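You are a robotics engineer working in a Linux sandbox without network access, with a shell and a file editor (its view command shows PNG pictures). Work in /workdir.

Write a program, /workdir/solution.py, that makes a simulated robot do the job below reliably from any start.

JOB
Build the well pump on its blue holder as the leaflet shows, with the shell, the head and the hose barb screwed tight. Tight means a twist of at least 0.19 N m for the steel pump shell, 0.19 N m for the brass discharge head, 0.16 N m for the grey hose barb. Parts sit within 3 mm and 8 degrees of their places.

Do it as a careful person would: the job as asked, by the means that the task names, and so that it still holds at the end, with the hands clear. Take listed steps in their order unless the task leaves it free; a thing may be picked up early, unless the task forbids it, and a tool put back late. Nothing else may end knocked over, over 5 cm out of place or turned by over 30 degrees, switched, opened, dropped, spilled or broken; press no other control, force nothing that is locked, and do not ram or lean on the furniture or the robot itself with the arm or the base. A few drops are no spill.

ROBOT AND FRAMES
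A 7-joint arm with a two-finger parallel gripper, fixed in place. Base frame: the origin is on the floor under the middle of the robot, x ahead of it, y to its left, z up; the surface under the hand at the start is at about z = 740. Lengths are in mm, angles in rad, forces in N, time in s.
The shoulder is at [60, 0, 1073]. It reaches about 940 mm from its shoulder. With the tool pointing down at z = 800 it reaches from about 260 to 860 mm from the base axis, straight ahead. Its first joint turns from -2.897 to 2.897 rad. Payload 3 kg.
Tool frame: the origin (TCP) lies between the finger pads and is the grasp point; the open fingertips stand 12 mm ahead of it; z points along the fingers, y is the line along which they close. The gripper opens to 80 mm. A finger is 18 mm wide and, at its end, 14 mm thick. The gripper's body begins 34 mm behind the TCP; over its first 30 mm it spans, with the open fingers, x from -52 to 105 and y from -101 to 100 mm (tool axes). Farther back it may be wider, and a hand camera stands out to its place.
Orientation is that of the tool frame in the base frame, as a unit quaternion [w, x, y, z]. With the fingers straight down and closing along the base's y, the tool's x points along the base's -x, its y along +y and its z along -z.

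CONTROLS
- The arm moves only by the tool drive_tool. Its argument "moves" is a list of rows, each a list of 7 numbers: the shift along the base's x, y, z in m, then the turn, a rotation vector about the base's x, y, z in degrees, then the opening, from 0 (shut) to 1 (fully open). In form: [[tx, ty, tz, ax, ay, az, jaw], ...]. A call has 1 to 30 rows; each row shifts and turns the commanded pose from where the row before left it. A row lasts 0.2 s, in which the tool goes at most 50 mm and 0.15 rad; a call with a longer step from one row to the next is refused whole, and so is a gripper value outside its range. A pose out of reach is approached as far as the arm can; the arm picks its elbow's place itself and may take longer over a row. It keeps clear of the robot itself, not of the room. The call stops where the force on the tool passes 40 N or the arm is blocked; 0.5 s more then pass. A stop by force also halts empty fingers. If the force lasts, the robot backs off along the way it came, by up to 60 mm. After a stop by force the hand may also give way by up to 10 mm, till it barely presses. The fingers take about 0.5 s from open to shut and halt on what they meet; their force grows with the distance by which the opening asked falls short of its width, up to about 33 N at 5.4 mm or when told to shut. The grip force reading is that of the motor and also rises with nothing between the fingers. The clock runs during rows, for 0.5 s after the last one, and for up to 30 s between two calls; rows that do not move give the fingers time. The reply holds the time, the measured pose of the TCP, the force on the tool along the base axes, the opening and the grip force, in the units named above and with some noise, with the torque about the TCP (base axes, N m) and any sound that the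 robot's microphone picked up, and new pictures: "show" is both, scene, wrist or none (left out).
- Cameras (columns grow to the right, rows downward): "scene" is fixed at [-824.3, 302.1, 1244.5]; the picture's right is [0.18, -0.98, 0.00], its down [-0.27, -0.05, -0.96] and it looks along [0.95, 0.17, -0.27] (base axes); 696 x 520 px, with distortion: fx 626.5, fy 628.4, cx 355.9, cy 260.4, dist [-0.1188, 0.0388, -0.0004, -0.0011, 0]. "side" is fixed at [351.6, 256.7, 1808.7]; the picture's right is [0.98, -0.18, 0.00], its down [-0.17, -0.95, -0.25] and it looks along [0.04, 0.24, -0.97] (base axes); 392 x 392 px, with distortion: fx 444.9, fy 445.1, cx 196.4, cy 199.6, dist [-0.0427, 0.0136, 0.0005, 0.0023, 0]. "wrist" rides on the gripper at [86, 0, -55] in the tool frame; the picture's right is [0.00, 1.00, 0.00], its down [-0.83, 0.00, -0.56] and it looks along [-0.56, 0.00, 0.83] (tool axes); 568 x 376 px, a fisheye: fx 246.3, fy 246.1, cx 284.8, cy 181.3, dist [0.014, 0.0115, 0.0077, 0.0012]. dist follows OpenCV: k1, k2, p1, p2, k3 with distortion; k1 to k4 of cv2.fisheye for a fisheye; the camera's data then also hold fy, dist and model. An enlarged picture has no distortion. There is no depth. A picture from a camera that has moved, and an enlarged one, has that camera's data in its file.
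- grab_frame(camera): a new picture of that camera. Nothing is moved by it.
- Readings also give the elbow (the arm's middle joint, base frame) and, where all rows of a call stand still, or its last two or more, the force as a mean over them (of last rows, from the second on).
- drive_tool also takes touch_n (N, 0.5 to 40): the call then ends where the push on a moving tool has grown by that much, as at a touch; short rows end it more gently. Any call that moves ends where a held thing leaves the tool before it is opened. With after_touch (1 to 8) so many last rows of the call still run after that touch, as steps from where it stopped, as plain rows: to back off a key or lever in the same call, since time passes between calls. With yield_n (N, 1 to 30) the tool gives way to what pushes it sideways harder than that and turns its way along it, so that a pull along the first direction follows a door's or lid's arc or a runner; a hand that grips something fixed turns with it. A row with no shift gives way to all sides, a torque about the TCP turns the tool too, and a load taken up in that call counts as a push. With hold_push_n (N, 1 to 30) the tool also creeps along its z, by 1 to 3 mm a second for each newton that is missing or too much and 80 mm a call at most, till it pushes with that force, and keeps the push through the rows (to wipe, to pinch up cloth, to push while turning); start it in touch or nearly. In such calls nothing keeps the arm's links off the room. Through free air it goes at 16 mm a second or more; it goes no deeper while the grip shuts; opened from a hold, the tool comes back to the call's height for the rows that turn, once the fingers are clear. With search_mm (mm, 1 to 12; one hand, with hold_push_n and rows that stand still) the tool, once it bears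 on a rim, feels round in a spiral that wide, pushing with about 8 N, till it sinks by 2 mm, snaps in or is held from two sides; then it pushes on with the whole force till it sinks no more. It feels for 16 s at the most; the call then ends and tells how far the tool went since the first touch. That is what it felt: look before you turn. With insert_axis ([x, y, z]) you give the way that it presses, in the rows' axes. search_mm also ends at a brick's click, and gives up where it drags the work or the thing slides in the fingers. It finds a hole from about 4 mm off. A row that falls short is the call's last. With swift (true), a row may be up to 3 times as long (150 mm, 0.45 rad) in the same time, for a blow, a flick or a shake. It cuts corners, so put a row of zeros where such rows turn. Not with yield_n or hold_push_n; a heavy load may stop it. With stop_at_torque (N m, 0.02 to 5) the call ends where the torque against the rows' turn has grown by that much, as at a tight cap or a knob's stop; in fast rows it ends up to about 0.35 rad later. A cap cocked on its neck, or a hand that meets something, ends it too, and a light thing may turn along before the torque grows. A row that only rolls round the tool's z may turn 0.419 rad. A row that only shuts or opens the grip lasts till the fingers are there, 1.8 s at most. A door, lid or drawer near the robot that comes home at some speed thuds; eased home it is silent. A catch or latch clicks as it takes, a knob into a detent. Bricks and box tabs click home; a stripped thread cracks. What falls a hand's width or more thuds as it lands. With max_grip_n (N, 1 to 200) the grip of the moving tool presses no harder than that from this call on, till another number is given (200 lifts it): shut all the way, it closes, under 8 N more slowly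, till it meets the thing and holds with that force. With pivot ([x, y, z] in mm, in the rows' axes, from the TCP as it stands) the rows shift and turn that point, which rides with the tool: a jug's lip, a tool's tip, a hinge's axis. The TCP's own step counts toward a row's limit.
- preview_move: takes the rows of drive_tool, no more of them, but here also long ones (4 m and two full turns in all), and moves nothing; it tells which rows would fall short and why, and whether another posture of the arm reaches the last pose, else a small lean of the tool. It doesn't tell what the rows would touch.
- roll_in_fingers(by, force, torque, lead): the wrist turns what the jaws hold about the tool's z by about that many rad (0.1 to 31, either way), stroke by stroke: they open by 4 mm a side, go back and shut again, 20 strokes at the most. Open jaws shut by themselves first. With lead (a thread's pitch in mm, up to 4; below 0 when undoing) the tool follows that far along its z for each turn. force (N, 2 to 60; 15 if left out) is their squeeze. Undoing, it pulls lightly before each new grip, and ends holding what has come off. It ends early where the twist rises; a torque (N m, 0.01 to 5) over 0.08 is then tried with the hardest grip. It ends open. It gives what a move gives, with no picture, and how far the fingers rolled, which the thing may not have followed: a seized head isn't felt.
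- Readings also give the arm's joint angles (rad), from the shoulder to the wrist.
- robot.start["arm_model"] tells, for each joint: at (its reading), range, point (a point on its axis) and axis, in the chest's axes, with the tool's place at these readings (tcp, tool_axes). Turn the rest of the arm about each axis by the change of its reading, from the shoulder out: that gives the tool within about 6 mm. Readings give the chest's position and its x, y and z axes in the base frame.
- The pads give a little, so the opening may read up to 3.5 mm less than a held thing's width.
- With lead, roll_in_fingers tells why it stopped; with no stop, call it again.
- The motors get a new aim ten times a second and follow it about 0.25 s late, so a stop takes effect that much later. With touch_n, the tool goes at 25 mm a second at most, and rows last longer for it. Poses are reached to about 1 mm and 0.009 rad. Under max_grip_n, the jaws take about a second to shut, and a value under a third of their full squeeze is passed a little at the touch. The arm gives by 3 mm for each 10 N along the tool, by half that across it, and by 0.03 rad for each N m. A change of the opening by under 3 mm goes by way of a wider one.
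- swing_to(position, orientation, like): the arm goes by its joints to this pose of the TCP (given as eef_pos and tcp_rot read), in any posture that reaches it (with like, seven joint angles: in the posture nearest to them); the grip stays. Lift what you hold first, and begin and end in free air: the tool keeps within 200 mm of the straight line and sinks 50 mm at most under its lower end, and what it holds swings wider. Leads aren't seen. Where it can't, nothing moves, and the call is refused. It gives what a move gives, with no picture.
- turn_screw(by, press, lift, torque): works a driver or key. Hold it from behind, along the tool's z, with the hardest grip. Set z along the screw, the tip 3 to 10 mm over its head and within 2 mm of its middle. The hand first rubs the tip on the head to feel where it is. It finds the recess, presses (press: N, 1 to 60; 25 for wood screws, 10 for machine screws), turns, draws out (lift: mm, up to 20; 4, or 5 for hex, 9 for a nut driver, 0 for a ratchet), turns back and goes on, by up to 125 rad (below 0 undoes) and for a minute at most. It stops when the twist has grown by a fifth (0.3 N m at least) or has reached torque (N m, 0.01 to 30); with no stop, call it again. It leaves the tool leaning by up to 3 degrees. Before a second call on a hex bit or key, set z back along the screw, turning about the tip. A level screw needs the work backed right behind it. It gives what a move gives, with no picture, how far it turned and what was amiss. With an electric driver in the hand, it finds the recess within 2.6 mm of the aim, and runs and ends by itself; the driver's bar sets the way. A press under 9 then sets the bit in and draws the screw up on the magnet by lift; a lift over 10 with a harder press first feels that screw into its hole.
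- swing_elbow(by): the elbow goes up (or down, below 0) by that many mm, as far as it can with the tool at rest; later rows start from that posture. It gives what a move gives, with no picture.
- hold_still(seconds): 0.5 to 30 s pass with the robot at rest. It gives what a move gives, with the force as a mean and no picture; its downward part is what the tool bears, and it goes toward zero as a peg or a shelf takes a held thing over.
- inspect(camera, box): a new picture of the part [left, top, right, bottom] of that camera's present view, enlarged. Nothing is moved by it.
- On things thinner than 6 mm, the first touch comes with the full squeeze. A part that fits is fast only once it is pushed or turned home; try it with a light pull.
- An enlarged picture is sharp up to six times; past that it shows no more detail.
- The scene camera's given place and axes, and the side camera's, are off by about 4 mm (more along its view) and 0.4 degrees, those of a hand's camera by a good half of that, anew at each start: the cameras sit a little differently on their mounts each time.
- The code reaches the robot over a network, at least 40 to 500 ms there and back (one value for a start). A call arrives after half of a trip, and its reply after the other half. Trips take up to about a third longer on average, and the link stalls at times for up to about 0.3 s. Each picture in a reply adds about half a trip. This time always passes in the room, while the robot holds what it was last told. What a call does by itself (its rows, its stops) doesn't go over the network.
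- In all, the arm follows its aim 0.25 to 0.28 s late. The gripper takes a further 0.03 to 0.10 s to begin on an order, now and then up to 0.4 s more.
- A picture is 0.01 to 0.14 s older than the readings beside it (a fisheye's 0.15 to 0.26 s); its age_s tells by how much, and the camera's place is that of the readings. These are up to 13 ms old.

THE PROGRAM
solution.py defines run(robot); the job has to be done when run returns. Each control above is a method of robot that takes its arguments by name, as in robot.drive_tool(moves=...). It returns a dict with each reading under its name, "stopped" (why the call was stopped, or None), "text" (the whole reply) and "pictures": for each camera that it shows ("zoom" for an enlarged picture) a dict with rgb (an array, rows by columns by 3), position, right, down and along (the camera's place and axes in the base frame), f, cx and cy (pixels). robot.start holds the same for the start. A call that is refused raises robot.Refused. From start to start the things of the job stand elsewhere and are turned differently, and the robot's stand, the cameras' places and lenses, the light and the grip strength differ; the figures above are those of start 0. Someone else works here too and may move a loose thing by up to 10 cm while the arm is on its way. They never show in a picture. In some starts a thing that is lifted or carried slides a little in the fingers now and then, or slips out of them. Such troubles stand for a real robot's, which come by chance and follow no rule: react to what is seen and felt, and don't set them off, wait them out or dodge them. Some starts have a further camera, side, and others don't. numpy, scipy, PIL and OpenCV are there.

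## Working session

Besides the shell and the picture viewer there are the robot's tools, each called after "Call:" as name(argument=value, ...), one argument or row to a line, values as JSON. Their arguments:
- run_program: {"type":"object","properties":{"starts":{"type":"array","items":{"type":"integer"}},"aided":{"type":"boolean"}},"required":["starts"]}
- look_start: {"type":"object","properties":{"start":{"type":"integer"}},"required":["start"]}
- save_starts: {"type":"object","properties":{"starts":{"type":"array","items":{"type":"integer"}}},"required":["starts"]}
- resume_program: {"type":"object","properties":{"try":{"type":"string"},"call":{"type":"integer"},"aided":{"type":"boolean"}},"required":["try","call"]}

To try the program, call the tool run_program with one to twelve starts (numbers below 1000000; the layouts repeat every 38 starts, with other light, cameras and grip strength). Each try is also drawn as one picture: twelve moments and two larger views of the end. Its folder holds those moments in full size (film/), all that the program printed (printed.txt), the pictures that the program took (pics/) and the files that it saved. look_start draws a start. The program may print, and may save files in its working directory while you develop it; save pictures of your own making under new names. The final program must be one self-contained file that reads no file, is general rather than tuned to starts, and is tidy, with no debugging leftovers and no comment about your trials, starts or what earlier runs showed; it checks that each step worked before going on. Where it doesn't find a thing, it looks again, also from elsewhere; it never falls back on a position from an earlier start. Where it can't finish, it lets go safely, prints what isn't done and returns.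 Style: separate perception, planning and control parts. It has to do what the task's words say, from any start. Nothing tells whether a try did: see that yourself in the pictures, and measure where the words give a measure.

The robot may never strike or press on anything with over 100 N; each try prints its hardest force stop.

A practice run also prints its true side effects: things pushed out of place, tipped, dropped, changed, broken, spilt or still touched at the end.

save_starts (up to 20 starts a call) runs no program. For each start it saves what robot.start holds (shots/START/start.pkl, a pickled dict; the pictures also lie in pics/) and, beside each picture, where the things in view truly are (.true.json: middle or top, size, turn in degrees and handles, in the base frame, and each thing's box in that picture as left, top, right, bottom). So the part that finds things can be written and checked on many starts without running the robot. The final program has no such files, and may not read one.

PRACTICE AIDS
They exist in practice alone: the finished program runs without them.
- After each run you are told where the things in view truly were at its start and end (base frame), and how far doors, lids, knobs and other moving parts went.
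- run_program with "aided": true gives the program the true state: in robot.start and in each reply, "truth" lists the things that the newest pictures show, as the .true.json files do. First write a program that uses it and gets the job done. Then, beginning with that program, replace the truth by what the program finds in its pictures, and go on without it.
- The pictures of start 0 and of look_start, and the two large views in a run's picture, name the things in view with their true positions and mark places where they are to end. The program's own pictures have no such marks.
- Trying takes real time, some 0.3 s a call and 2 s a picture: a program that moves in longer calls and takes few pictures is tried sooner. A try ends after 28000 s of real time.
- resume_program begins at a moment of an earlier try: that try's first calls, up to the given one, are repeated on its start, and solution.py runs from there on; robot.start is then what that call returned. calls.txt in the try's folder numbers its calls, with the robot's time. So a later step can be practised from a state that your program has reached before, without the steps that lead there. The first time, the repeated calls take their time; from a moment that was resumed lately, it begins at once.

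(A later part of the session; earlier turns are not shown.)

```bash
cd /workdir; cat src/a_geometry.py src/b_kit.py src/c_edges.py src/d_things.py
```

```text
"""Builds the well pump on its blue holder, step by step as its leaflet shows.

Sections: geometry, the kit's drawings, perception, planning, control, the job.
Lengths are in mm and angles in rad, in the robot's base frame unless noted.
"""
from dataclasses import dataclass, field

import cv2
import numpy as np
from scipy.optimize import least_squares
from scipy.spatial.transform import Rotation

# =============================================================================
# Geometry
# =============================================================================

UP = np.array([0.0, 0.0, 1.0])
BENCH_Z = 740.0
rad = np.radians


def unit(v):
    return v / (np.linalg.norm(v, axis=-1, keepdims=True) + 1e-12)


def wrap(angle, period=2 * np.pi):
    return (angle + period / 2) % period - period / 2


def turn(vector):
    """The rotation matrix of a rotation vector."""
    return cv2.Rodrigues(np.asarray(vector, float))[0]


def turn_vector(matrix):
    return Rotation.from_matrix(matrix).as_rotvec()


def heading_vector(angle):
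    return np.array([np.cos(angle), np.sin(angle), 0.0])


def bearing_of(v):
    return float(np.arctan2(v[1], v[0]))


@dataclass(frozen=True, eq=False)
class Pose:
    """A rigid placement: p is the origin, the columns of R are the axes."""
    p: np.ndarray
    R: np.ndarray

    def __matmul__(self, other):
        return Pose(self.p + self.R @ other.p, self.R @ other.R)

    def inverse(self):
        return Pose(-self.R.T @ self.p, self.R.T)

    def to_world(self, points):
        return np.asarray(points, float) @ self.R.T + self.p

    def to_local(self, points):
        return (np.asarray(points, float) - self.p) @ self.R

    def shifted(self, shift):
        return Pose(self.p + shift, self.R)

    def at_height(self, z):
        return Pose(np.array([self.p[0], self.p[1], z]), self.R)

    def nudged(self, step):
        """Shifted by step[:3] and turned about its origin by step[3:], in its own axes."""
        return self @ Pose(np.asarray(step[:3], float), turn(step[3:]))

    def toward(self, other, share):
        swing = turn_vector(other.R @ self.R.T)
        return Pose(self.p + share * (other.p - self.p), turn(share * swing) @ self.R)

    @property
    def yaw(self):
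        return bearing_of(self.R[:, 0])

    @property
    def tilt(self):
        return float(np.arccos(np.clip(self.R[2, 2], -1, 1)))


def standing(xy, z=BENCH_Z, yaw=0.0):
    return Pose(np.array([xy[0], xy[1], z], float), turn(yaw * UP))


def hand_axes(heading, lean=0.0):
    """Tool axes with the camera side toward `heading` and the fingers leaning that way."""
    return turn(heading * UP) @ turn([0, -lean, 0]) @ np.diag([1.0, -1.0, -1.0])


def gap(a, b):
    """The level distance between two points."""
    return float(np.hypot(a[0] - b[0], a[1] - b[1]))


# =============================================================================
# The kit's drawings
# =============================================================================

class Shape:
    """A turned part: its half section as (radius, height) corners, and its crisp rims."""
    CELL = 0.25

    def __init__(self, section, rims):
        self.section = np.array(section, float)
        self.rims = rims
        self.radius, self.height = self.section.max(axis=0)
        self.solid = np.zeros((int(self.height / self.CELL) + 3,
                               int(self.radius / self.CELL) + 3), np.uint8)
        cv2.fillPoly(self.solid, [np.round(self.section / self.CELL + [0, 1]).astype(np.int32)], 1)
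        self.solid = cv2.erode(self.solid, np.ones((3, 3), np.uint8))

    def hides(self, points, eye):
        """Which of the points this solid hides from the eye, all in the part's frame."""
        steps = np.arange(1.2, 2 * self.radius + self.height, 0.7)
        rays = points[:, None] + unit(eye - points)[:, None] * steps[:, None]
        rows = np.round(rays[..., 2] / self.CELL + 1).astype(int)
        cols = np.round(np.hypot(rays[..., 0], rays[..., 1]) / self.CELL).astype(int)
        inside = self.solid[rows.clip(0, self.solid.shape[0] - 1),
                            cols.clip(0, self.solid.shape[1] - 1)]
        return inside.any(axis=1)


SHAPES = {
    "screen": Shape([(24.4, 0), (25.6, 0), (25.6, 21.3), (25.1, 22), (24.4, 22)],
                    [(25.6, 0.2), (24.4, 0.1), (25.6, 21.3), (24.3, 21.8)]),
    "impeller": Shape([(4.5, 0), (18.4, 0), (18.4, 1), (7.3, 1), (7.3, 19.6), (6.9, 20), (4.5, 20)],
                      [(18.4, 0.7), (7.3, 19.8)]),
    "diffuser": Shape([(21, 0), (23.7, 0), (23.7, 19.8), (20.7, 20), (20.7, 23.1), (19.7, 24.1),
                       (8.9, 24.1), (8.9, 18), (21, 18)],
                      [(23.6, 0), (23.7, 19.8), (20.7, 23.1), (8.9, 24.1)]),
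    "bearing": Shape([(4.9, 0), (23.8, 0), (23.8, 9.5), (23.3, 10), (8.9, 10), (8.9, 19.6), (8.5, 20), (4.9, 20)],
                     [(23.7, 0), (23.8, 9.5), (8.9, 19.6), (4.9, 19.9)]),
    "shell": Shape([(24.6, 0), (25.8, 0), (25.8, 107.4), (25.4, 108), (24.6, 108)],
                   [(25.7, 0), (25.8, 107.4), (24.6, 107.7)]),
    "head": Shape([(7, 0), (24.2, 0), (24.2, 8), (25.8, 8), (25.8, 15), (21.5, 19), (21.5, 34), (15.5, 34),
                   (15.5, 43), (14.5, 44), (11.7, 44), (10.9, 43.3), (10.9, 34), (7, 34)],
                  [(25.8, 8), (25.8, 15), (21.4, 34), (15.5, 42.8), (10.9, 43.3), (7, 34)]),
    "poppet": Shape([(0, 0), (10.6, 0), (10.6, 5.4), (9.9, 6), (6, 6), (6, 23), (5, 24), (0, 24)],
                    [(10.6, 0.5), (10.6, 5.4), (6, 23), (5, 24)]),
    "barb": Shape([(16, 0), (19.7, 0), (19.7, 11.5), (19.3, 15.5), (9.3, 16), (9.3, 20), (10.8, 20), (9.4, 28),
                   (10.8, 28), (9.4, 36.4), (10.8, 36.4), (8.9, 45), (7.1, 45), (7.1, 12), (16, 12)],
                  [(19.7, 0.3), (19.3, 15.5), (10.8, 36.4), (8.9, 45), (7.1, 45)]),
    "holder": Shape([(0, 0), (33, 0), (33, 28), (31, 30), (27, 30), (27, 38), (24.2, 38), (24.2, 68.8),
                     (23.2, 70), (20.8, 70), (20.8, 73), (19.6, 74), (7, 74), (7, 74.8), (4.3, 74.8),
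                     (4.3, 163.5), (2.7, 166), (0, 166)],
                    [(33, 28), (27, 30), (23.2, 70), (20.8, 73), (7, 74.8)]),
}
PLATE_HALF = np.array([60.0, 48.0])
PLATE_TOP = 8.0
BOLT_PLACE = np.array([49.0, 37.0])
BOLT_RADIUS, BOLT_TOP = 4.7, 11.2
SHAFT_RADIUS, SHAFT_TOP = 4.62, 166.0
BORE_RADIUS = 5.05


# =============================================================================
# Perception: pictures and edge fits
# =============================================================================

def sample(image, pixels):
    """Bilinear look-up at an array of (column, row) places; zero outside the image."""
    flat = pixels.reshape(-1, 2).astype(np.float32)
    padded = np.zeros((-(-len(flat) // 512) * 512 + 512, 2), np.float32)
    padded[:len(flat)] = flat
    values = cv2.remap(image, padded.reshape(-1, 512, 2), None, cv2.INTER_LINEAR)
    return values.reshape(-1, *image.shape[2:])[:len(flat)].reshape(*pixels.shape[:-1], *image.shape[2:])


class Camera:
    """A lens at a pose (x right, y down, z along the view)."""

    def __init__(self, data, pose=None):
        u, _, vt = np.linalg.svd(np.array([data["right"], data["down"], data["along"]], float).T)
        self.given = self.pose = pose or Pose(np.array(data["position"], float), u @ vt)
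        self.focal = np.array([data["f"], data.get("fy", data["f"])], float)
        self.centre = np.array([data["cx"], data["cy"]], float)
        self.model, self.dist = data.get("model"), data.get("dist")
        self.size = np.array(data["rgb"].shape[1::-1])

    def project(self, points, pose=None):
        q = (pose or self.pose).to_local(points)
        if self.model == "fisheye":
            r = np.hypot(q[..., 0], q[..., 1]) + 1e-9
            t = np.arctan2(r, q[..., 2])
            xy = q[..., :2] * (t * np.polyval([*self.dist[::-1], 1], t * t) / r)[..., None]
        else:
            xy = (q[..., :2] / np.maximum(q[..., 2:], 1e-3)).clip(-50, 50)
            if self.model is not None:
                k1, k2, p1, p2, k3 = self.dist
                x, y = xy[..., 0], xy[..., 1]
                r2 = np.minimum(x * x + y * y, 1.0)
                g = 1 + r2 * (k1 + r2 * (k2 + r2 * k3))
                xy = np.stack([x * g + 2 * p1 * x * y + p2 * (r2 + 2 * x * x),
                               y * g + p1 * (r2 + 2 * y * y) + 2 * p2 * x * y], axis=-1)
        return xy * self.focal + self.centre

    def scale_at(self, point):
        """Pixels per mm at a point."""
        distance = np.linalg.norm(point - self.pose.p)
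        return self.focal[0] / (distance if self.model == "fisheye"
                                else max(self.pose.to_local(point)[2], 0.3 * distance))


class Picture(Camera):
    """A camera's picture, with a mask of the pixels that show the room."""

    def __init__(self, data, pose=None):
        super().__init__(data, pose)
        self.rgb = np.ascontiguousarray(data["rgb"])
        self.log = np.log(self.rgb.astype(np.float32) + 15)
        self.free = np.zeros(self.rgb.shape[:2], np.float32)
        self.free[3:-3, 3:-3] = 1
        self._slopes = {}

    def hide(self, corners):
        """Marks the outline of a convex body as not showing the room."""
        if (self.pose.to_local(corners)[:, 2] > 1).all():
            hull = cv2.convexHull(self.project(corners).clip(-20000, 20000).astype(np.int32))
            cv2.fillConvexPoly(self.free, hull, 0)

    def shows(self, points):
        return sample(self.free, self.project(points)) > 0.99

    def colours(self, points):
        return sample(self.log, self.project(points))

    def slopes(self, blur):
        """Colour gradients along columns and rows, in units of the picture's grain."""
        blur = round(blur * 2) / 2
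        if blur not in self._slopes:
            smooth = cv2.GaussianBlur(self.log, (0, 0), blur)
            gx, gy = cv2.Sobel(smooth, -1, 1, 0, scale=1 / 8), cv2.Sobel(smooth, -1, 0, 1, scale=1 / 8)
            grain = np.percentile(np.sqrt((gx * gx + gy * gy).sum(axis=-1))[::4, ::4], 35)
            grain = np.float32(max(grain, 0.004 / blur))
            self._slopes[blur] = gx / grain, gy / grain
        return self._slopes[blur]

    def across(self, pixels, normals, blur):
        """The colour change across curves, less the change along them."""
        gx, gy = (sample(g, pixels) for g in self.slopes(blur))
        nx, ny = normals[..., :1], normals[..., 1:]
        return (np.linalg.norm(gx * nx + gy * ny, axis=-1)
                - np.linalg.norm(gy * nx - gx * ny, axis=-1))

    def trace(self, points, tangents):
        """The pixels of curve points, and the curves' normals there."""
        pixels = self.project(points)
        step = unit(self.project(points + 0.01 * tangents) - pixels)
        return pixels, np.stack([-step[:, 1], step[:, 0]], axis=-1)


def ring(radius, z, count=48):
    """Points and tangents of a level circle."""
    a = (np.arange(count) + 0.5) * 2 * np.pi / count
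    return (np.stack([radius * np.cos(a), radius * np.sin(a), np.full(count, z)], axis=-1),
            np.stack([-np.sin(a), np.cos(a), np.zeros(count)], axis=-1))


def line(a, b, count):
    a, b = np.asarray(a, float), np.asarray(b, float)
    return a + np.linspace(0, 1, count + 2)[1:-1, None] * (b - a), np.tile(unit(b - a), (count, 1))


def joined(curves):
    return tuple(np.concatenate(parts) for parts in zip(*curves))


def polygon(corners, count):
    return joined([line(a, b, count) for a, b in zip(corners, np.roll(corners, -1, axis=0))])


def hexagon(radius, z, centre=(0.0, 0.0), yaw=0.0):
    a = yaw + np.arange(6) * np.pi / 3
    return np.stack([centre[0] + radius * np.cos(a), centre[1] + radius * np.sin(a), np.full(6, z)], axis=-1)


def rectangle(half, z):
    return np.array([[sx * half[0], sy * half[1], z] for sx, sy in ((1, 1), (-1, 1), (-1, -1), (1, -1))])


def turned_edges(shape, eye):
    """The rims and the flanks' outlines of a turned part, in its own frame."""
    curves = [ring(r, z, int(24 + 1.6 * r)) for r, z in shape.rims]
    for (r0, z0), (r1, z1) in zip(shape.section, shape.section[1:]):
        if z1 - z0 > 6 and r0 == r1 and 5 < r0 < np.hypot(*eye[:2]):
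            for side in (-1, 1):
                foot = r0 * heading_vector(bearing_of(eye) + side * np.arccos(r0 / np.hypot(*eye[:2])))
                curves.append(line(foot + z0 * UP, foot + z1 * UP, min(20, int((z1 - z0) / 2.5) + 1)))
    return curves


def outline_of(kind, extra=()):
    """A function that gives the edges of a part that show from an eye point in its frame."""
    shape = SHAPES[kind]

    def outline(eye):
        points, tangents = joined(turned_edges(shape, eye) + list(extra))
        seen = ~shape.hides(points, eye)
        return points[seen], tangents[seen]
    return outline


def placed_edges(picture, outline, pose):
    """The outline's points in the part's frame that the picture shows, with pixels and normals."""
    points, tangents = outline(pose.to_local(picture.pose.p))
    seen = picture.shows(pose.to_world(points))
    points, tangents = points[seen], tangents[seen]
    return (points, *picture.trace(pose.to_world(points), tangents @ pose.R.T))


def edge_support(picture, pixels, normals, blur=1.0):
    """For each curve point, how surely an edge runs through it: 0 to 1."""
    strength = np.maximum(picture.across(pixels, normals, blur), 0)
    return strength ** 2 / (strength ** 2 + 3.0 ** 2)


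def nearest_edges(picture, pixels, normals, reach):
    """For each curve point, the pixel of the best edge within reach across it, and its weight."""
    offsets = np.arange(-reach - 0.5, reach + 0.6, 0.5)
    strength = picture.across(pixels[:, None] + offsets[:, None] * normals[:, None],
                              normals[:, None], 1.0 if reach < 5 else 1.5)
    before, here, after = strength[:, :-2], strength[:, 1:-1], strength[:, 2:]
    merit = np.where((here > before) & (here >= after) & (here > 0), np.sqrt(np.abs(here)), 0)
    best = (merit * np.exp(-(offsets[1:-1] / reach) ** 2)).argmax(axis=1)
    a, b, c, found = (v[np.arange(len(best)), best] for v in (before, here, after, merit))
    offset = offsets[1:-1][best] + 0.25 * ((a - c) / np.minimum(a - 2 * b + c, -1e-6)).clip(-1, 1)
    return pixels + offset[:, None] * normals, np.where(found > 0, b ** 2 / (b ** 2 + 3.0 ** 2), 0)


def best_shift(picture, outline, pose, shifts, blur):
    """The shift of the pose, among the given ones, with which its edges match best."""
    points, pixels, normals = placed_edges(picture, outline, pose)
    if len(points) < 10:
        return np.zeros(3)
    thin = slice(None, None, max(1, len(points) // 120))
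    pixels = picture.project(pose.to_world(points[thin])[None] + shifts[:, None])
    support = edge_support(picture, pixels, normals[thin], blur)
    return shifts[support.mean(axis=1).argmax()]


def grid_shifts(span, step, axes=((1, 0, 0), (0, 1, 0))):
    ticks = np.arange(-round(span / step), round(span / step) + 1) * step
    return np.stack(np.meshgrid(ticks, ticks), axis=-1).reshape(-1, 2) @ np.array(axes, float)


@dataclass
class Fit:
    pose: Pose
    match: float                # the share of the shown outline that lies on edges
    count: int                  # the outline points that were shown
    mount: np.ndarray = None


def fit_pose(pictures, outline, pose, spread, reach=1.5, mount=None, marks=()):
    """Moves the pose until its outline lies on the pictures' edges.

    spread holds how far the pose may be off in its six own freedoms (0: fixed) and reach how
    far, in mm, edges are sought at first. With a mount, the camera's mount error is fitted too,
    helped by marks: (picture, outline, pose) of things whose place is known.
    """
    spread = np.array([*spread, *((3, 3, 3, 0.006, 0.006, 0.006) if mount is not None else (0,) * 6)], float)
    loose = spread > 0
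    state = np.concatenate([np.zeros(6), np.zeros(6) if mount is None else mount])
    sightings = [(picture, outline, None) for picture in pictures] + list(marks)

    def offsets(picture, known, points, normals, edges):
        view = picture.pose if mount is None else picture.given.nudged(state[6:])
        pixels = picture.project((known or pose.nudged(state[:6])).to_world(points), view)
        return ((pixels - edges) * normals).sum(axis=1)

    def misfit(values, found):
        state[loose] = values * spread[loose]
        terms = [values]
        for *sighting, weights, tolerance in found:
            off = offsets(*sighting) / tolerance
            terms.append(weights * off / (1 + off * off) ** 0.375)
        return np.concatenate(terms)

    for share in (1.0, 0.7, 0.45, 0.3, 0.2):
        found = []
        for picture, edges_of, known in sightings:
            if mount is not None:
                picture.pose = picture.given.nudged(state[6:])
            points, pixels, normals = placed_edges(picture, edges_of, known or pose.nudged(state[:6]))
            span = max(2.0, share * reach * picture.scale_at((known or pose).p))
            if len(points):
                found.append((picture, known, points, normals,
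                              *nearest_edges(picture, pixels, normals, span), span / 2.5))
        if not found:
            return Fit(pose, 0.0, 0, mount)
        if loose.any():
            misfit(least_squares(misfit, state[loose] / spread[loose], args=(found,), max_nfev=12).x, found)
    hits = np.concatenate([weights * (np.abs(offsets(*sighting)) < max(1.0, 0.2 * sighting[0].scale_at(pose.p)))
                           for *sighting, weights, _ in found])
    return Fit(pose.nudged(state[:6]), float(hits.mean()), len(hits), None if mount is None else state[6:].copy())


def fit_standing(picture, outline, pose, span):
    """Finds a thing that stands upright within `span` of the pose, at the pose's height."""
    scale = picture.scale_at(pose.p)
    step = max(0.6, 1.0 / scale, span / 22)
    pose = pose.shifted(best_shift(picture, outline, pose, grid_shifts(span, step), max(1.0, 0.6 * step * scale)))
    return fit_pose([picture], outline, pose, (5, 5, 0, 0, 0, 0), reach=1.5 * step)


# =============================================================================
# Perception: the holder, the leaflet and the hand
# =============================================================================

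def holder_outline(eye):
    bolt_points, bolt_tangents = ring(BOLT_RADIUS, BOLT_TOP - 0.5, 8)
    return outline_of("holder", [
        polygon(rectangle(PLATE_HALF, PLATE_TOP), 14),
        *((bolt_points + place, bolt_tangents) for place in rectangle(BOLT_PLACE, 0)),
        *(line(corner + 76 * UP, corner + SHAFT_TOP * UP, 10) for corner in hexagon(SHAFT_RADIUS, 0))])(eye)


def impeller_outline(eye):
    return outline_of("impeller", [polygon(hexagon(BORE_RADIUS, 20), 5)])(eye)


def fingertip_outline(opening):
    """The crisp edges of the two finger pads, in the tool frame."""
    edges = [((5, 1.5, 12.3), (5, 9, 12.3)), ((-9, 0.5, -5.7), (-9, 8, -5.7)), ((9, 9.1, -6), (9, 9.1, 9))]
    curves = joined([line(*(np.add(ends, [0, opening / 2, 0]) * [1, side, 1]), 16)
                     for ends in edges for side in (-1, 1)])
    return lambda eye: curves


def fingertip_mount(picture, tool, opening):
    """The shift of the camera on its mount with which the fingertips show where they are."""
    outline = fingertip_outline(opening)
    shifts = np.concatenate([grid_shifts(5, 0.5, picture.given.R.T[:2]) + depth * picture.given.R[:, 2]
                             for depth in range(-6, 7, 2)])
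    seen = fit_pose([picture], outline, tool.shifted(best_shift(picture, outline, tool, shifts, 2.0)),
                    (3, 3, 3, 0, 0, 0))
    return np.r_[(tool.p - seen.pose.p) @ picture.given.R, 0, 0, 0], seen.match
```

```bash
cd /workdir; cat src/f_reach.py src/h_arm.py
```

```text
# =============================================================================
# Planning: the arm's reach and the room it needs
# =============================================================================

def lattice(xs, ys, zs, radius):
    """Balls (x, y, z, radius) on a grid."""
    return np.array([[x, y, z, radius] for x in xs for y in ys for z in zs], float)


def string(a, b, count, radius):
    """Balls (x, y, z, radius) along a line."""
    return np.c_[np.linspace(a, b, count), np.full(count, float(radius))]


def swollen(balls, margin):
    return np.concatenate(balls) + [0, 0, 0, margin]


# The hand in the tool frame, and the links from the shoulder with all joints at zero.
PALM_ROW = np.linspace(-92, 92, 13)
HAND_BALLS = swollen([
    lattice((-9, 9), PALM_ROW, (-44.5,), 10), lattice((-12, 12), PALM_ROW, (-62,), 10),
    lattice((-16, 16), PALM_ROW, (-80, -92), 10), lattice((-34, -44), (-8, 8), (-54, -64, -74), 8),
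    *(lattice((x,), (-6, 6), (z,), 7) for x, z in ((85, -65), (95, -58), (102, -68), (91, -75))),
    string((30, 0, -95), (82, 0, -73), 6, 7), string((0, 0, -138), (0, 0, -200), 3, 47),
    lattice((-10, 10), (-50, -68), (-130,), 22), string((0, 50, -115), (0, 92, -115), 4, 13)], 5)
FINGER_BALLS = swollen([lattice((-6, 0, 6), (3, 11), (9, 2, -5), 3),
                        lattice((-5, 5), (13, 22), (-13, -21, -29), 5)], 1.5)
LINK_BALLS = {
    2: swollen([string((0, 0, 150), (0, 0, 256), 3, 62), lattice((82, 82), (-50, 0, 50), (316,), 58)], 12),
    3: swollen([string((60, 0, 340), (0, 0, 420), 3, 62)], 12),
    4: swollen([string((0, 0, 440), (0, 0, 490), 2, 60), string((0, 45, 520), (0, 50, 530), 2, 50),
                string((0, 80, 560), (0, 92, 650), 4, 34), lattice((0,), (45, 75), (700,), 53)], 12),
    5: swollen([lattice((0, -44), (0,), (700,), 53), lattice((-88,), (0,), (670, 715), 52)], 12),
}
ROBOT_POSTS = np.array([[-160.0, 175.0, 40.0, 2000.0]])     # the camera mast: x, y, radius, top
TRUNK_RADIUS, TRUNK_TOP = 115.0, 1200.0


def hand_balls(opening, held=None):
    """The hand as balls in the tool frame; held is a Part whose pose is in that frame."""
    fingers = FINGER_BALLS + [0, opening / 2, 0, 0]
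    balls = [HAND_BALLS, fingers, fingers * [1, -1, 1, 1]]
    if held is not None:
        shape = SHAPES[held.kind]
        points = np.concatenate([ring(shape.radius - 5, z, 12)[0]
                                 for z in np.linspace(5, shape.height - 5, int(shape.height / 15) + 2)])
        balls.append(np.c_[held.pose.to_world(points), np.full(len(points), 9.0)])
    return np.concatenate(balls)


def stacked(poses):
    return np.array([pose.p for pose in poses]), np.array([pose.R for pose in poses])


class Obstacles:
    """The bench with upright posts (x, y, radius, top) and boxes (pose, half size) on it."""

    def __init__(self, posts, boxes):
        self.posts = np.concatenate([np.reshape(posts, (-1, 4)), ROBOT_POSTS])
        self.boxes = boxes

    def clearance(self, places, axes, balls):
        """For each placement of a body of balls, its least distance from the obstacles."""
        centres = places[:, None] + balls[:, :3] @ axes.transpose(0, 2, 1)
        points, radii = centres.reshape(-1, 3), np.tile(balls[:, 3], len(places))
        distance = points[:, 2] - BENCH_Z + np.where(radii < 12, 1.0, 0.0)
        for x, y, radius, top in self.posts:
            near = np.flatnonzero(points[:, 2] - radii < top + 40)
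            out = np.hypot(points[near, 0] - x, points[near, 1] - y) - radius
            over = points[near, 2] - top
            span = np.where((out > 0) & (over > 0), np.hypot(out, over), np.maximum(out, over))
            distance[near] = np.minimum(distance[near], span)
        for pose, half in self.boxes:
            out = np.abs(pose.to_local(points)) - half
            distance = np.minimum(distance, np.linalg.norm(out.clip(0), axis=1) + out.max(axis=1).clip(None, 0))
        return (distance - radii).reshape(len(places), -1).min(axis=1).clip(None, 40)


class Chain:
    """The arm's kinematics. Joint angles come in batches, one posture to a row."""

    def __init__(self, start):
        model = start["arm_model"]
        self.low, self.high = np.array(model["range"], float).T
        self.points = np.array(model["point"], float) + start["chest position"]
        self.axes = unit(np.array(model["axis"], float))
        self.tcp = Pose(np.array(model["tcp"], float) + start["chest position"],
                        Rotation.from_matrix(np.array(model["tool_axes"], float).T).as_matrix())
        straight = -np.array([model["at"]], float)
        places, axes = self.links(straight)
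        self.tcp = self.tool_pose(straight[0])
        self.points = places[0] + np.einsum("jab,jb->ja", axes[0], self.points)
        self.axes = np.einsum("jab,jb->ja", axes[0], self.axes)
        self.shoulder = self.points[0]

    def links(self, q):
        """How each link is shifted and turned from where it is with all joints at zero."""
        turns = Rotation.from_rotvec((q[..., None] * self.axes).reshape(-1, 3)).as_matrix().reshape(-1, 7, 3, 3)
        places, axes = [np.zeros((len(q), 3))], [np.eye(3)]
        for joint, point in enumerate(self.points):
            places.append(places[-1] + (axes[-1] @ (point - turns[:, joint] @ point)[..., None])[..., 0])
            axes.append(axes[-1] @ turns[:, joint])
        return np.stack(places[1:], axis=1), np.stack(axes[1:], axis=1)

    def tool(self, q, links=None):
        places, axes = links or self.links(q)
        return places[:, 6] + axes[:, 6] @ self.tcp.p, axes[:, 6] @ self.tcp.R

    def tool_pose(self, q):
        place, axes = self.tool(q[None])
        return Pose(place[0], axes[0])

    def follow(self, q, goal_places, goal_axes, rounds=4, liked=None):
        """Postures that reach the goals from q by the least joint motion, and which of them do."""
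        for count in range(rounds + 1):
            places, axes = links = self.links(q)
            place, turned = self.tool(q, links)
            error = np.c_[(goal_places - place) / 400, turn_vector(goal_axes @ turned.transpose(0, 2, 1))]
            if count == rounds:
                return q, np.linalg.norm(error, axis=1) < 0.003
            spins = np.einsum("njab,jb->nja", axes, self.axes)
            levers = place[:, None] - places - np.einsum("njab,jb->nja", axes, self.points)
            rates = np.concatenate([np.cross(spins, levers) / 400, spins], axis=2)
            drift = 0 * q if liked is None or count > rounds - 5 else 0.15 * (liked - q) * [0, 0, 1, 0, 0.2, 0, 0]
            wanted = error - np.einsum("njk,nj->nk", rates, drift)
            gram = rates.transpose(0, 2, 1) @ rates + 2e-4 * np.eye(6)
            step = drift + (rates @ np.linalg.solve(gram, wanted[..., None]))[..., 0]
            step /= np.maximum(1, np.abs(step).max(axis=1, keepdims=True) / 0.5)
            q = (q + step).clip(self.low, self.high)

    def postures(self, goals):
        """A spread of postures that reach the goals, with the index of each one's goal."""
        seeds, index = [], []
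        for number, goal in enumerate(goals):
            out = bearing_of(goal.p - self.shoulder)
            for swing, twist in ((0, 0), (0.9, -0.7), (-0.9, 0.7), (0, 1.5), (0, -1.5), (0, 2.7), (0, -2.7)):
                seeds.append([out - 0.6 * swing, 0.7, swing, 1.6, twist, 0.8, 0])
                index.append(number)
        q, index = np.array(seeds), np.array(index)
        places, axes = (v[index] for v in stacked(goals))
        left = self.tool(q)[1].transpose(0, 2, 1) @ axes
        roll = np.arctan2(left[:, 1, 0] - left[:, 0, 1], left[:, 0, 0] + left[:, 1, 1])
        middle = (self.low[6] + self.high[6]) / 2
        q[:, 6] = middle + wrap(roll - middle)
        q, reached = self.follow(q, places, axes, 22, liked=q)
        return q[reached], index[reached]

    def slack(self, q):
        """How far each posture is from a joint's limit or a stretched elbow."""
        return np.minimum(np.minimum(q - self.low, self.high - q).min(axis=1), q[:, 3] - 0.5)

    def clearance(self, q, obstacles, balls=None):
        """The least distance from the obstacles of the links, and of the hand if its balls are given."""
        places, axes = links = self.links(q)
        least = np.min([obstacles.clearance(places[:, link], axes[:, link], own + [*self.shoulder, 0])
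                        for link, own in LINK_BALLS.items()], axis=0)
        if balls is not None:
            trunk = Obstacles([*obstacles.posts, [*self.shoulder[:2], TRUNK_RADIUS, TRUNK_TOP]], obstacles.boxes)
            least = np.minimum(least, trunk.clearance(*self.tool(q, links), balls))
        return least


@dataclass
class Visit:
    """A way to bring the tool straight down to a pose: its postures there and above it."""
    choice: int
    pose: Pose
    above: Pose
    posture: np.ndarray
    posture_above: np.ndarray
    cost: float


def plan_visit(chain, obstacles, goals, costs, balls, rise, now, hand_obstacles=None):
    """The best of the goals to come down to from `rise` above it, or None if there is no room."""
    heights = np.linspace(0, rise, int(np.ceil(rise / 15)) + 1)
    places, axes = stacked(goals)
    room = np.full(len(goals), 40.0)
    for height in heights:
        left = np.flatnonzero(room > 0)
        if not len(left):
            return None
        room[left] = np.minimum(room[left], (hand_obstacles or obstacles).clearance(
            places[left] + height * UP, axes[left], balls))
    left = np.flatnonzero(room > 0)
    if not len(left):
        return None
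    low, index = chain.postures([goals[number] for number in left])
    if not len(low):
        return None
    index = left[index]
    q, slack, arm_room = low, np.full(len(low), 0.5), np.full(len(low), 40.0)
    for height in np.linspace(0, rise, int(np.ceil(rise / 30)) + 1):
        q, reached = chain.follow(q, places[index] + height * UP, axes[index])
        slack = np.minimum(slack, np.where(reached, chain.slack(q), -1))
        arm_room = np.minimum(arm_room, chain.clearance(q, obstacles))
    cost = (np.asarray(costs, float)[index] + 0.25 * np.linalg.norm(q - now, axis=1) + 0.5 * np.abs(low[:, 2])
            + 3 * np.exp(-slack.clip(0) / 0.15) + 2 * np.exp(-room[index] / 4) + 2 * np.exp(-arm_room.clip(0) / 12))
    cost[(slack < 0.05) | (arm_room < 0)] = np.inf
    best = cost.argmin()
    if np.isinf(cost[best]):
        return None
    goal = goals[index[best]]
    return Visit(int(index[best]), goal, goal.shifted(rise * UP), low[best], q[best], float(cost[best]))


def raised_postures(chain, q, obstacles, balls):
    """The postures, by height, through which the tool can rise straight up from q."""
    start = chain.tool_pose(q)
    least = min(0.0, chain.clearance(q[None], obstacles, balls)[0]) - 1
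    found, q = {0: q}, q[None]
    for height in range(30, 331, 30):
        q, reached = chain.follow(q, start.p[None] + height * UP, start.R[None])
        if not reached[0] or chain.slack(q)[0] < 0.02 or chain.clearance(q, obstacles, balls)[0] < least:
            break
        found[height] = q[0]
    return found


def swing_stops(chain, obstacles, balls, corners):
    """The postures at which to break a swing through the corner postures; None if it lacks room."""
    stops = []
    for a, b in zip(corners, corners[1:]):
        path = np.linspace(a, b, 25)
        margin = 10 * np.sin(np.linspace(0, np.pi, 25)) * min(1, np.abs(b - a).max() / 0.4)
        if (chain.clearance(path, obstacles, balls) < margin - 1).any():
            return None
        places = chain.tool(path)[0]
        bow = np.linalg.norm(places - np.linspace(places[0], places[-1], 25), axis=1).max()
        sag = min(places[0, 2], places[-1, 2]) - places[:, 2].min()
        stops += list(np.linspace(a, b, 2 + int(np.sqrt(max(bow / 130, sag / 30))))[1:])
    return stops


def plan_route(chain, obstacles, balls, now, goal):
    """How far to rise first, and the postures to swing through to end at or above the goal."""
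    starts, ends = (raised_postures(chain, q, obstacles, balls) for q in (now, goal))
    pairs = sorted(((a, b) for a in starts for b in ends if a % 60 == b % 60 == 0), key=sum)
    for a, b in pairs + [(max(starts), max(ends))]:
        stops = swing_stops(chain, obstacles, balls, [starts[a], ends[b]])
        if stops is not None:
            return a, stops
    a, b = starts[max(starts)], ends[max(ends)]
    for draw_back in (0.3, 0.6, 0.9):
        stops = swing_stops(chain, obstacles, balls, [a, (a + b) / 2 - [0, draw_back, 0, 0, 0, 0, 0], b])
        if stops is not None:
            return max(starts), stops
    return None


# =============================================================================
# Control
# =============================================================================

FULL_OPENING = 80.0
CAMERA_IN_TOOL = Pose(np.array([86.0, 0.0, -55.0]), turn([0, -np.arctan2(0.5627, 0.8267), 0]) @ turn(np.pi / 2 * UP))


class Setback(Exception):
    """A step did not work this time."""


def pose_of(reading):
    w, x, y, z = reading["tcp_rot"]
    return Pose(np.array(reading["eef_pos"], float), Rotation.from_quat([x, y, z, w]).as_matrix())


class Arm:
    """Moves the tool. `aim` is the pose from which the next rows count."""

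    def __init__(self, robot):
        self.robot = robot
        self.reading = robot.start
        self.aim = self.pose
        self.jaw = min(self.opening, FULL_OPENING)

    @property
    def pose(self):
        return pose_of(self.reading)

    @property
    def opening(self):
        return self.reading["opening"]

    @property
    def joints(self):
        return np.array(self.reading["joint angles"], float)

    def call(self, control, **arguments):
        """Runs one of the robot's controls and counts on from where the tool then is."""
        try:
            self.reading = getattr(self.robot, control)(**arguments)
        except self.robot.Refused as refusal:
            raise Setback(f"the robot refused {control}: {refusal}") from refusal
        self.aim = self.pose
        return self.reading

    def drive(self, goal, step=45.0, pause=0, **options):
        """Goes straight to the goal and tells whether it got there."""
        shift, swing = goal.p - self.aim.p, turn_vector(goal.R @ self.aim.R.T)
        count = int(np.ceil(max(np.linalg.norm(shift) / step, np.linalg.norm(swing) / 0.12, 1)))
        jaw = min(self.jaw / FULL_OPENING, 1.0)
        rows = [[*(shift / count / 1000).tolist(), *np.degrees(swing / count).tolist(), jaw]] * count
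        rows += [[0.0] * 6 + [jaw]] * pause
        for first in range(0, len(rows), 30):
            if self.call("drive_tool", moves=rows[first:first + 30], show="none", **options)["stopped"]:
                return False
        if np.linalg.norm(self.pose.p - goal.p) > 8 or np.linalg.norm(turn_vector(self.pose.R @ goal.R.T)) > 0.05:
            return False
        if not {"hold_push_n", "yield_n"} & set(options):
            self.aim = goal
        return True

    def move(self, goal, **options):
        if not self.drive(goal, **options):
            raise Setback("the hand was stopped on its way")

    def rise(self, height, **options):
        self.move(self.aim.shifted(height * UP), **options)

    def swing(self, goal, posture):
        x, y, z, w = Rotation.from_matrix(goal.R).as_quat().tolist()
        reply = self.call("swing_to", position=goal.p.tolist(), orientation=[w, x, y, z], like=posture.tolist())
        if reply["stopped"] or np.linalg.norm(self.pose.p - goal.p) > 10:
            raise Setback("the arm was stopped in a swing")
        self.aim = goal

    def settle(self, goal, tip=np.zeros(3), within=0.35, tries=6):
        """Corrects the aim until the tool, and most exactly its point `tip`, reads as at the goal."""
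        self.move(goal)
        for _ in range(tries):
            off, twist = goal.to_world(tip) - self.pose.to_world(tip), turn_vector(goal.R @ self.pose.R.T)
            askew = np.linalg.norm(twist) > 0.008
            if np.hypot(*off[:2]) < within and abs(off[2]) < 0.8 and not askew:
                break
            axes = turn(0.6 * askew * twist) @ self.aim.R
            self.move(Pose(self.aim.to_world(tip) + 0.65 * off - axes @ tip, axes))
        self.aim = goal

    def set_jaws(self, opening, **options):
        self.jaw = min(opening, FULL_OPENING)
        self.drive(self.aim, pause=1, **options)


class Eye:
    """The hand camera, with the error of its mount once that is measured."""

    def __init__(self, arm):
        self.arm = arm
        self.lens = Camera(arm.robot.start["pictures"].get("wrist")
                           or arm.robot.grab_frame(camera="wrist")["pictures"]["wrist"])
        self.mount = np.zeros(6)

    def look(self, point, radius, mask_hand=True):
        """An enlarged picture of the ball round a point."""
        view = self.arm.pose @ CAMERA_IN_TOOL
        half = max(20.0, 1.1 * self.lens.focal[0] * np.arctan2(radius, np.linalg.norm(point - view.p)))
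        middle = self.lens.project(point, view).clip(20, self.lens.size - 20)
        box = np.r_[(middle - half).clip(0), np.minimum(middle + half, self.lens.size)].astype(int)
        picture = Picture(self.arm.robot.inspect(camera="wrist", box=box.tolist())["pictures"]["zoom"], view)
        picture.pose = view.nudged(self.mount)
        for corners in hand_blocks(self.arm.opening) if mask_hand else ():
            picture.hide(self.arm.pose.to_world(corners))
        return picture


def hand_blocks(opening):
    """The corners of the blocks that cover the hand as its camera sees it, in the tool frame."""
    w = opening / 2
    blocks = [((-9.5, 9.5), (w - 0.3, w + 15), (-8, 12.5)), ((-11, 11), (w + 5, w + 28), (-36, -6)),
              ((-22, 22), (0, 104), (-60, -33))]
    return [lattice(xs, side * np.array(ys), zs, 0)[:, :3] for xs, ys, zs in blocks for side in (-1, 1)]
```

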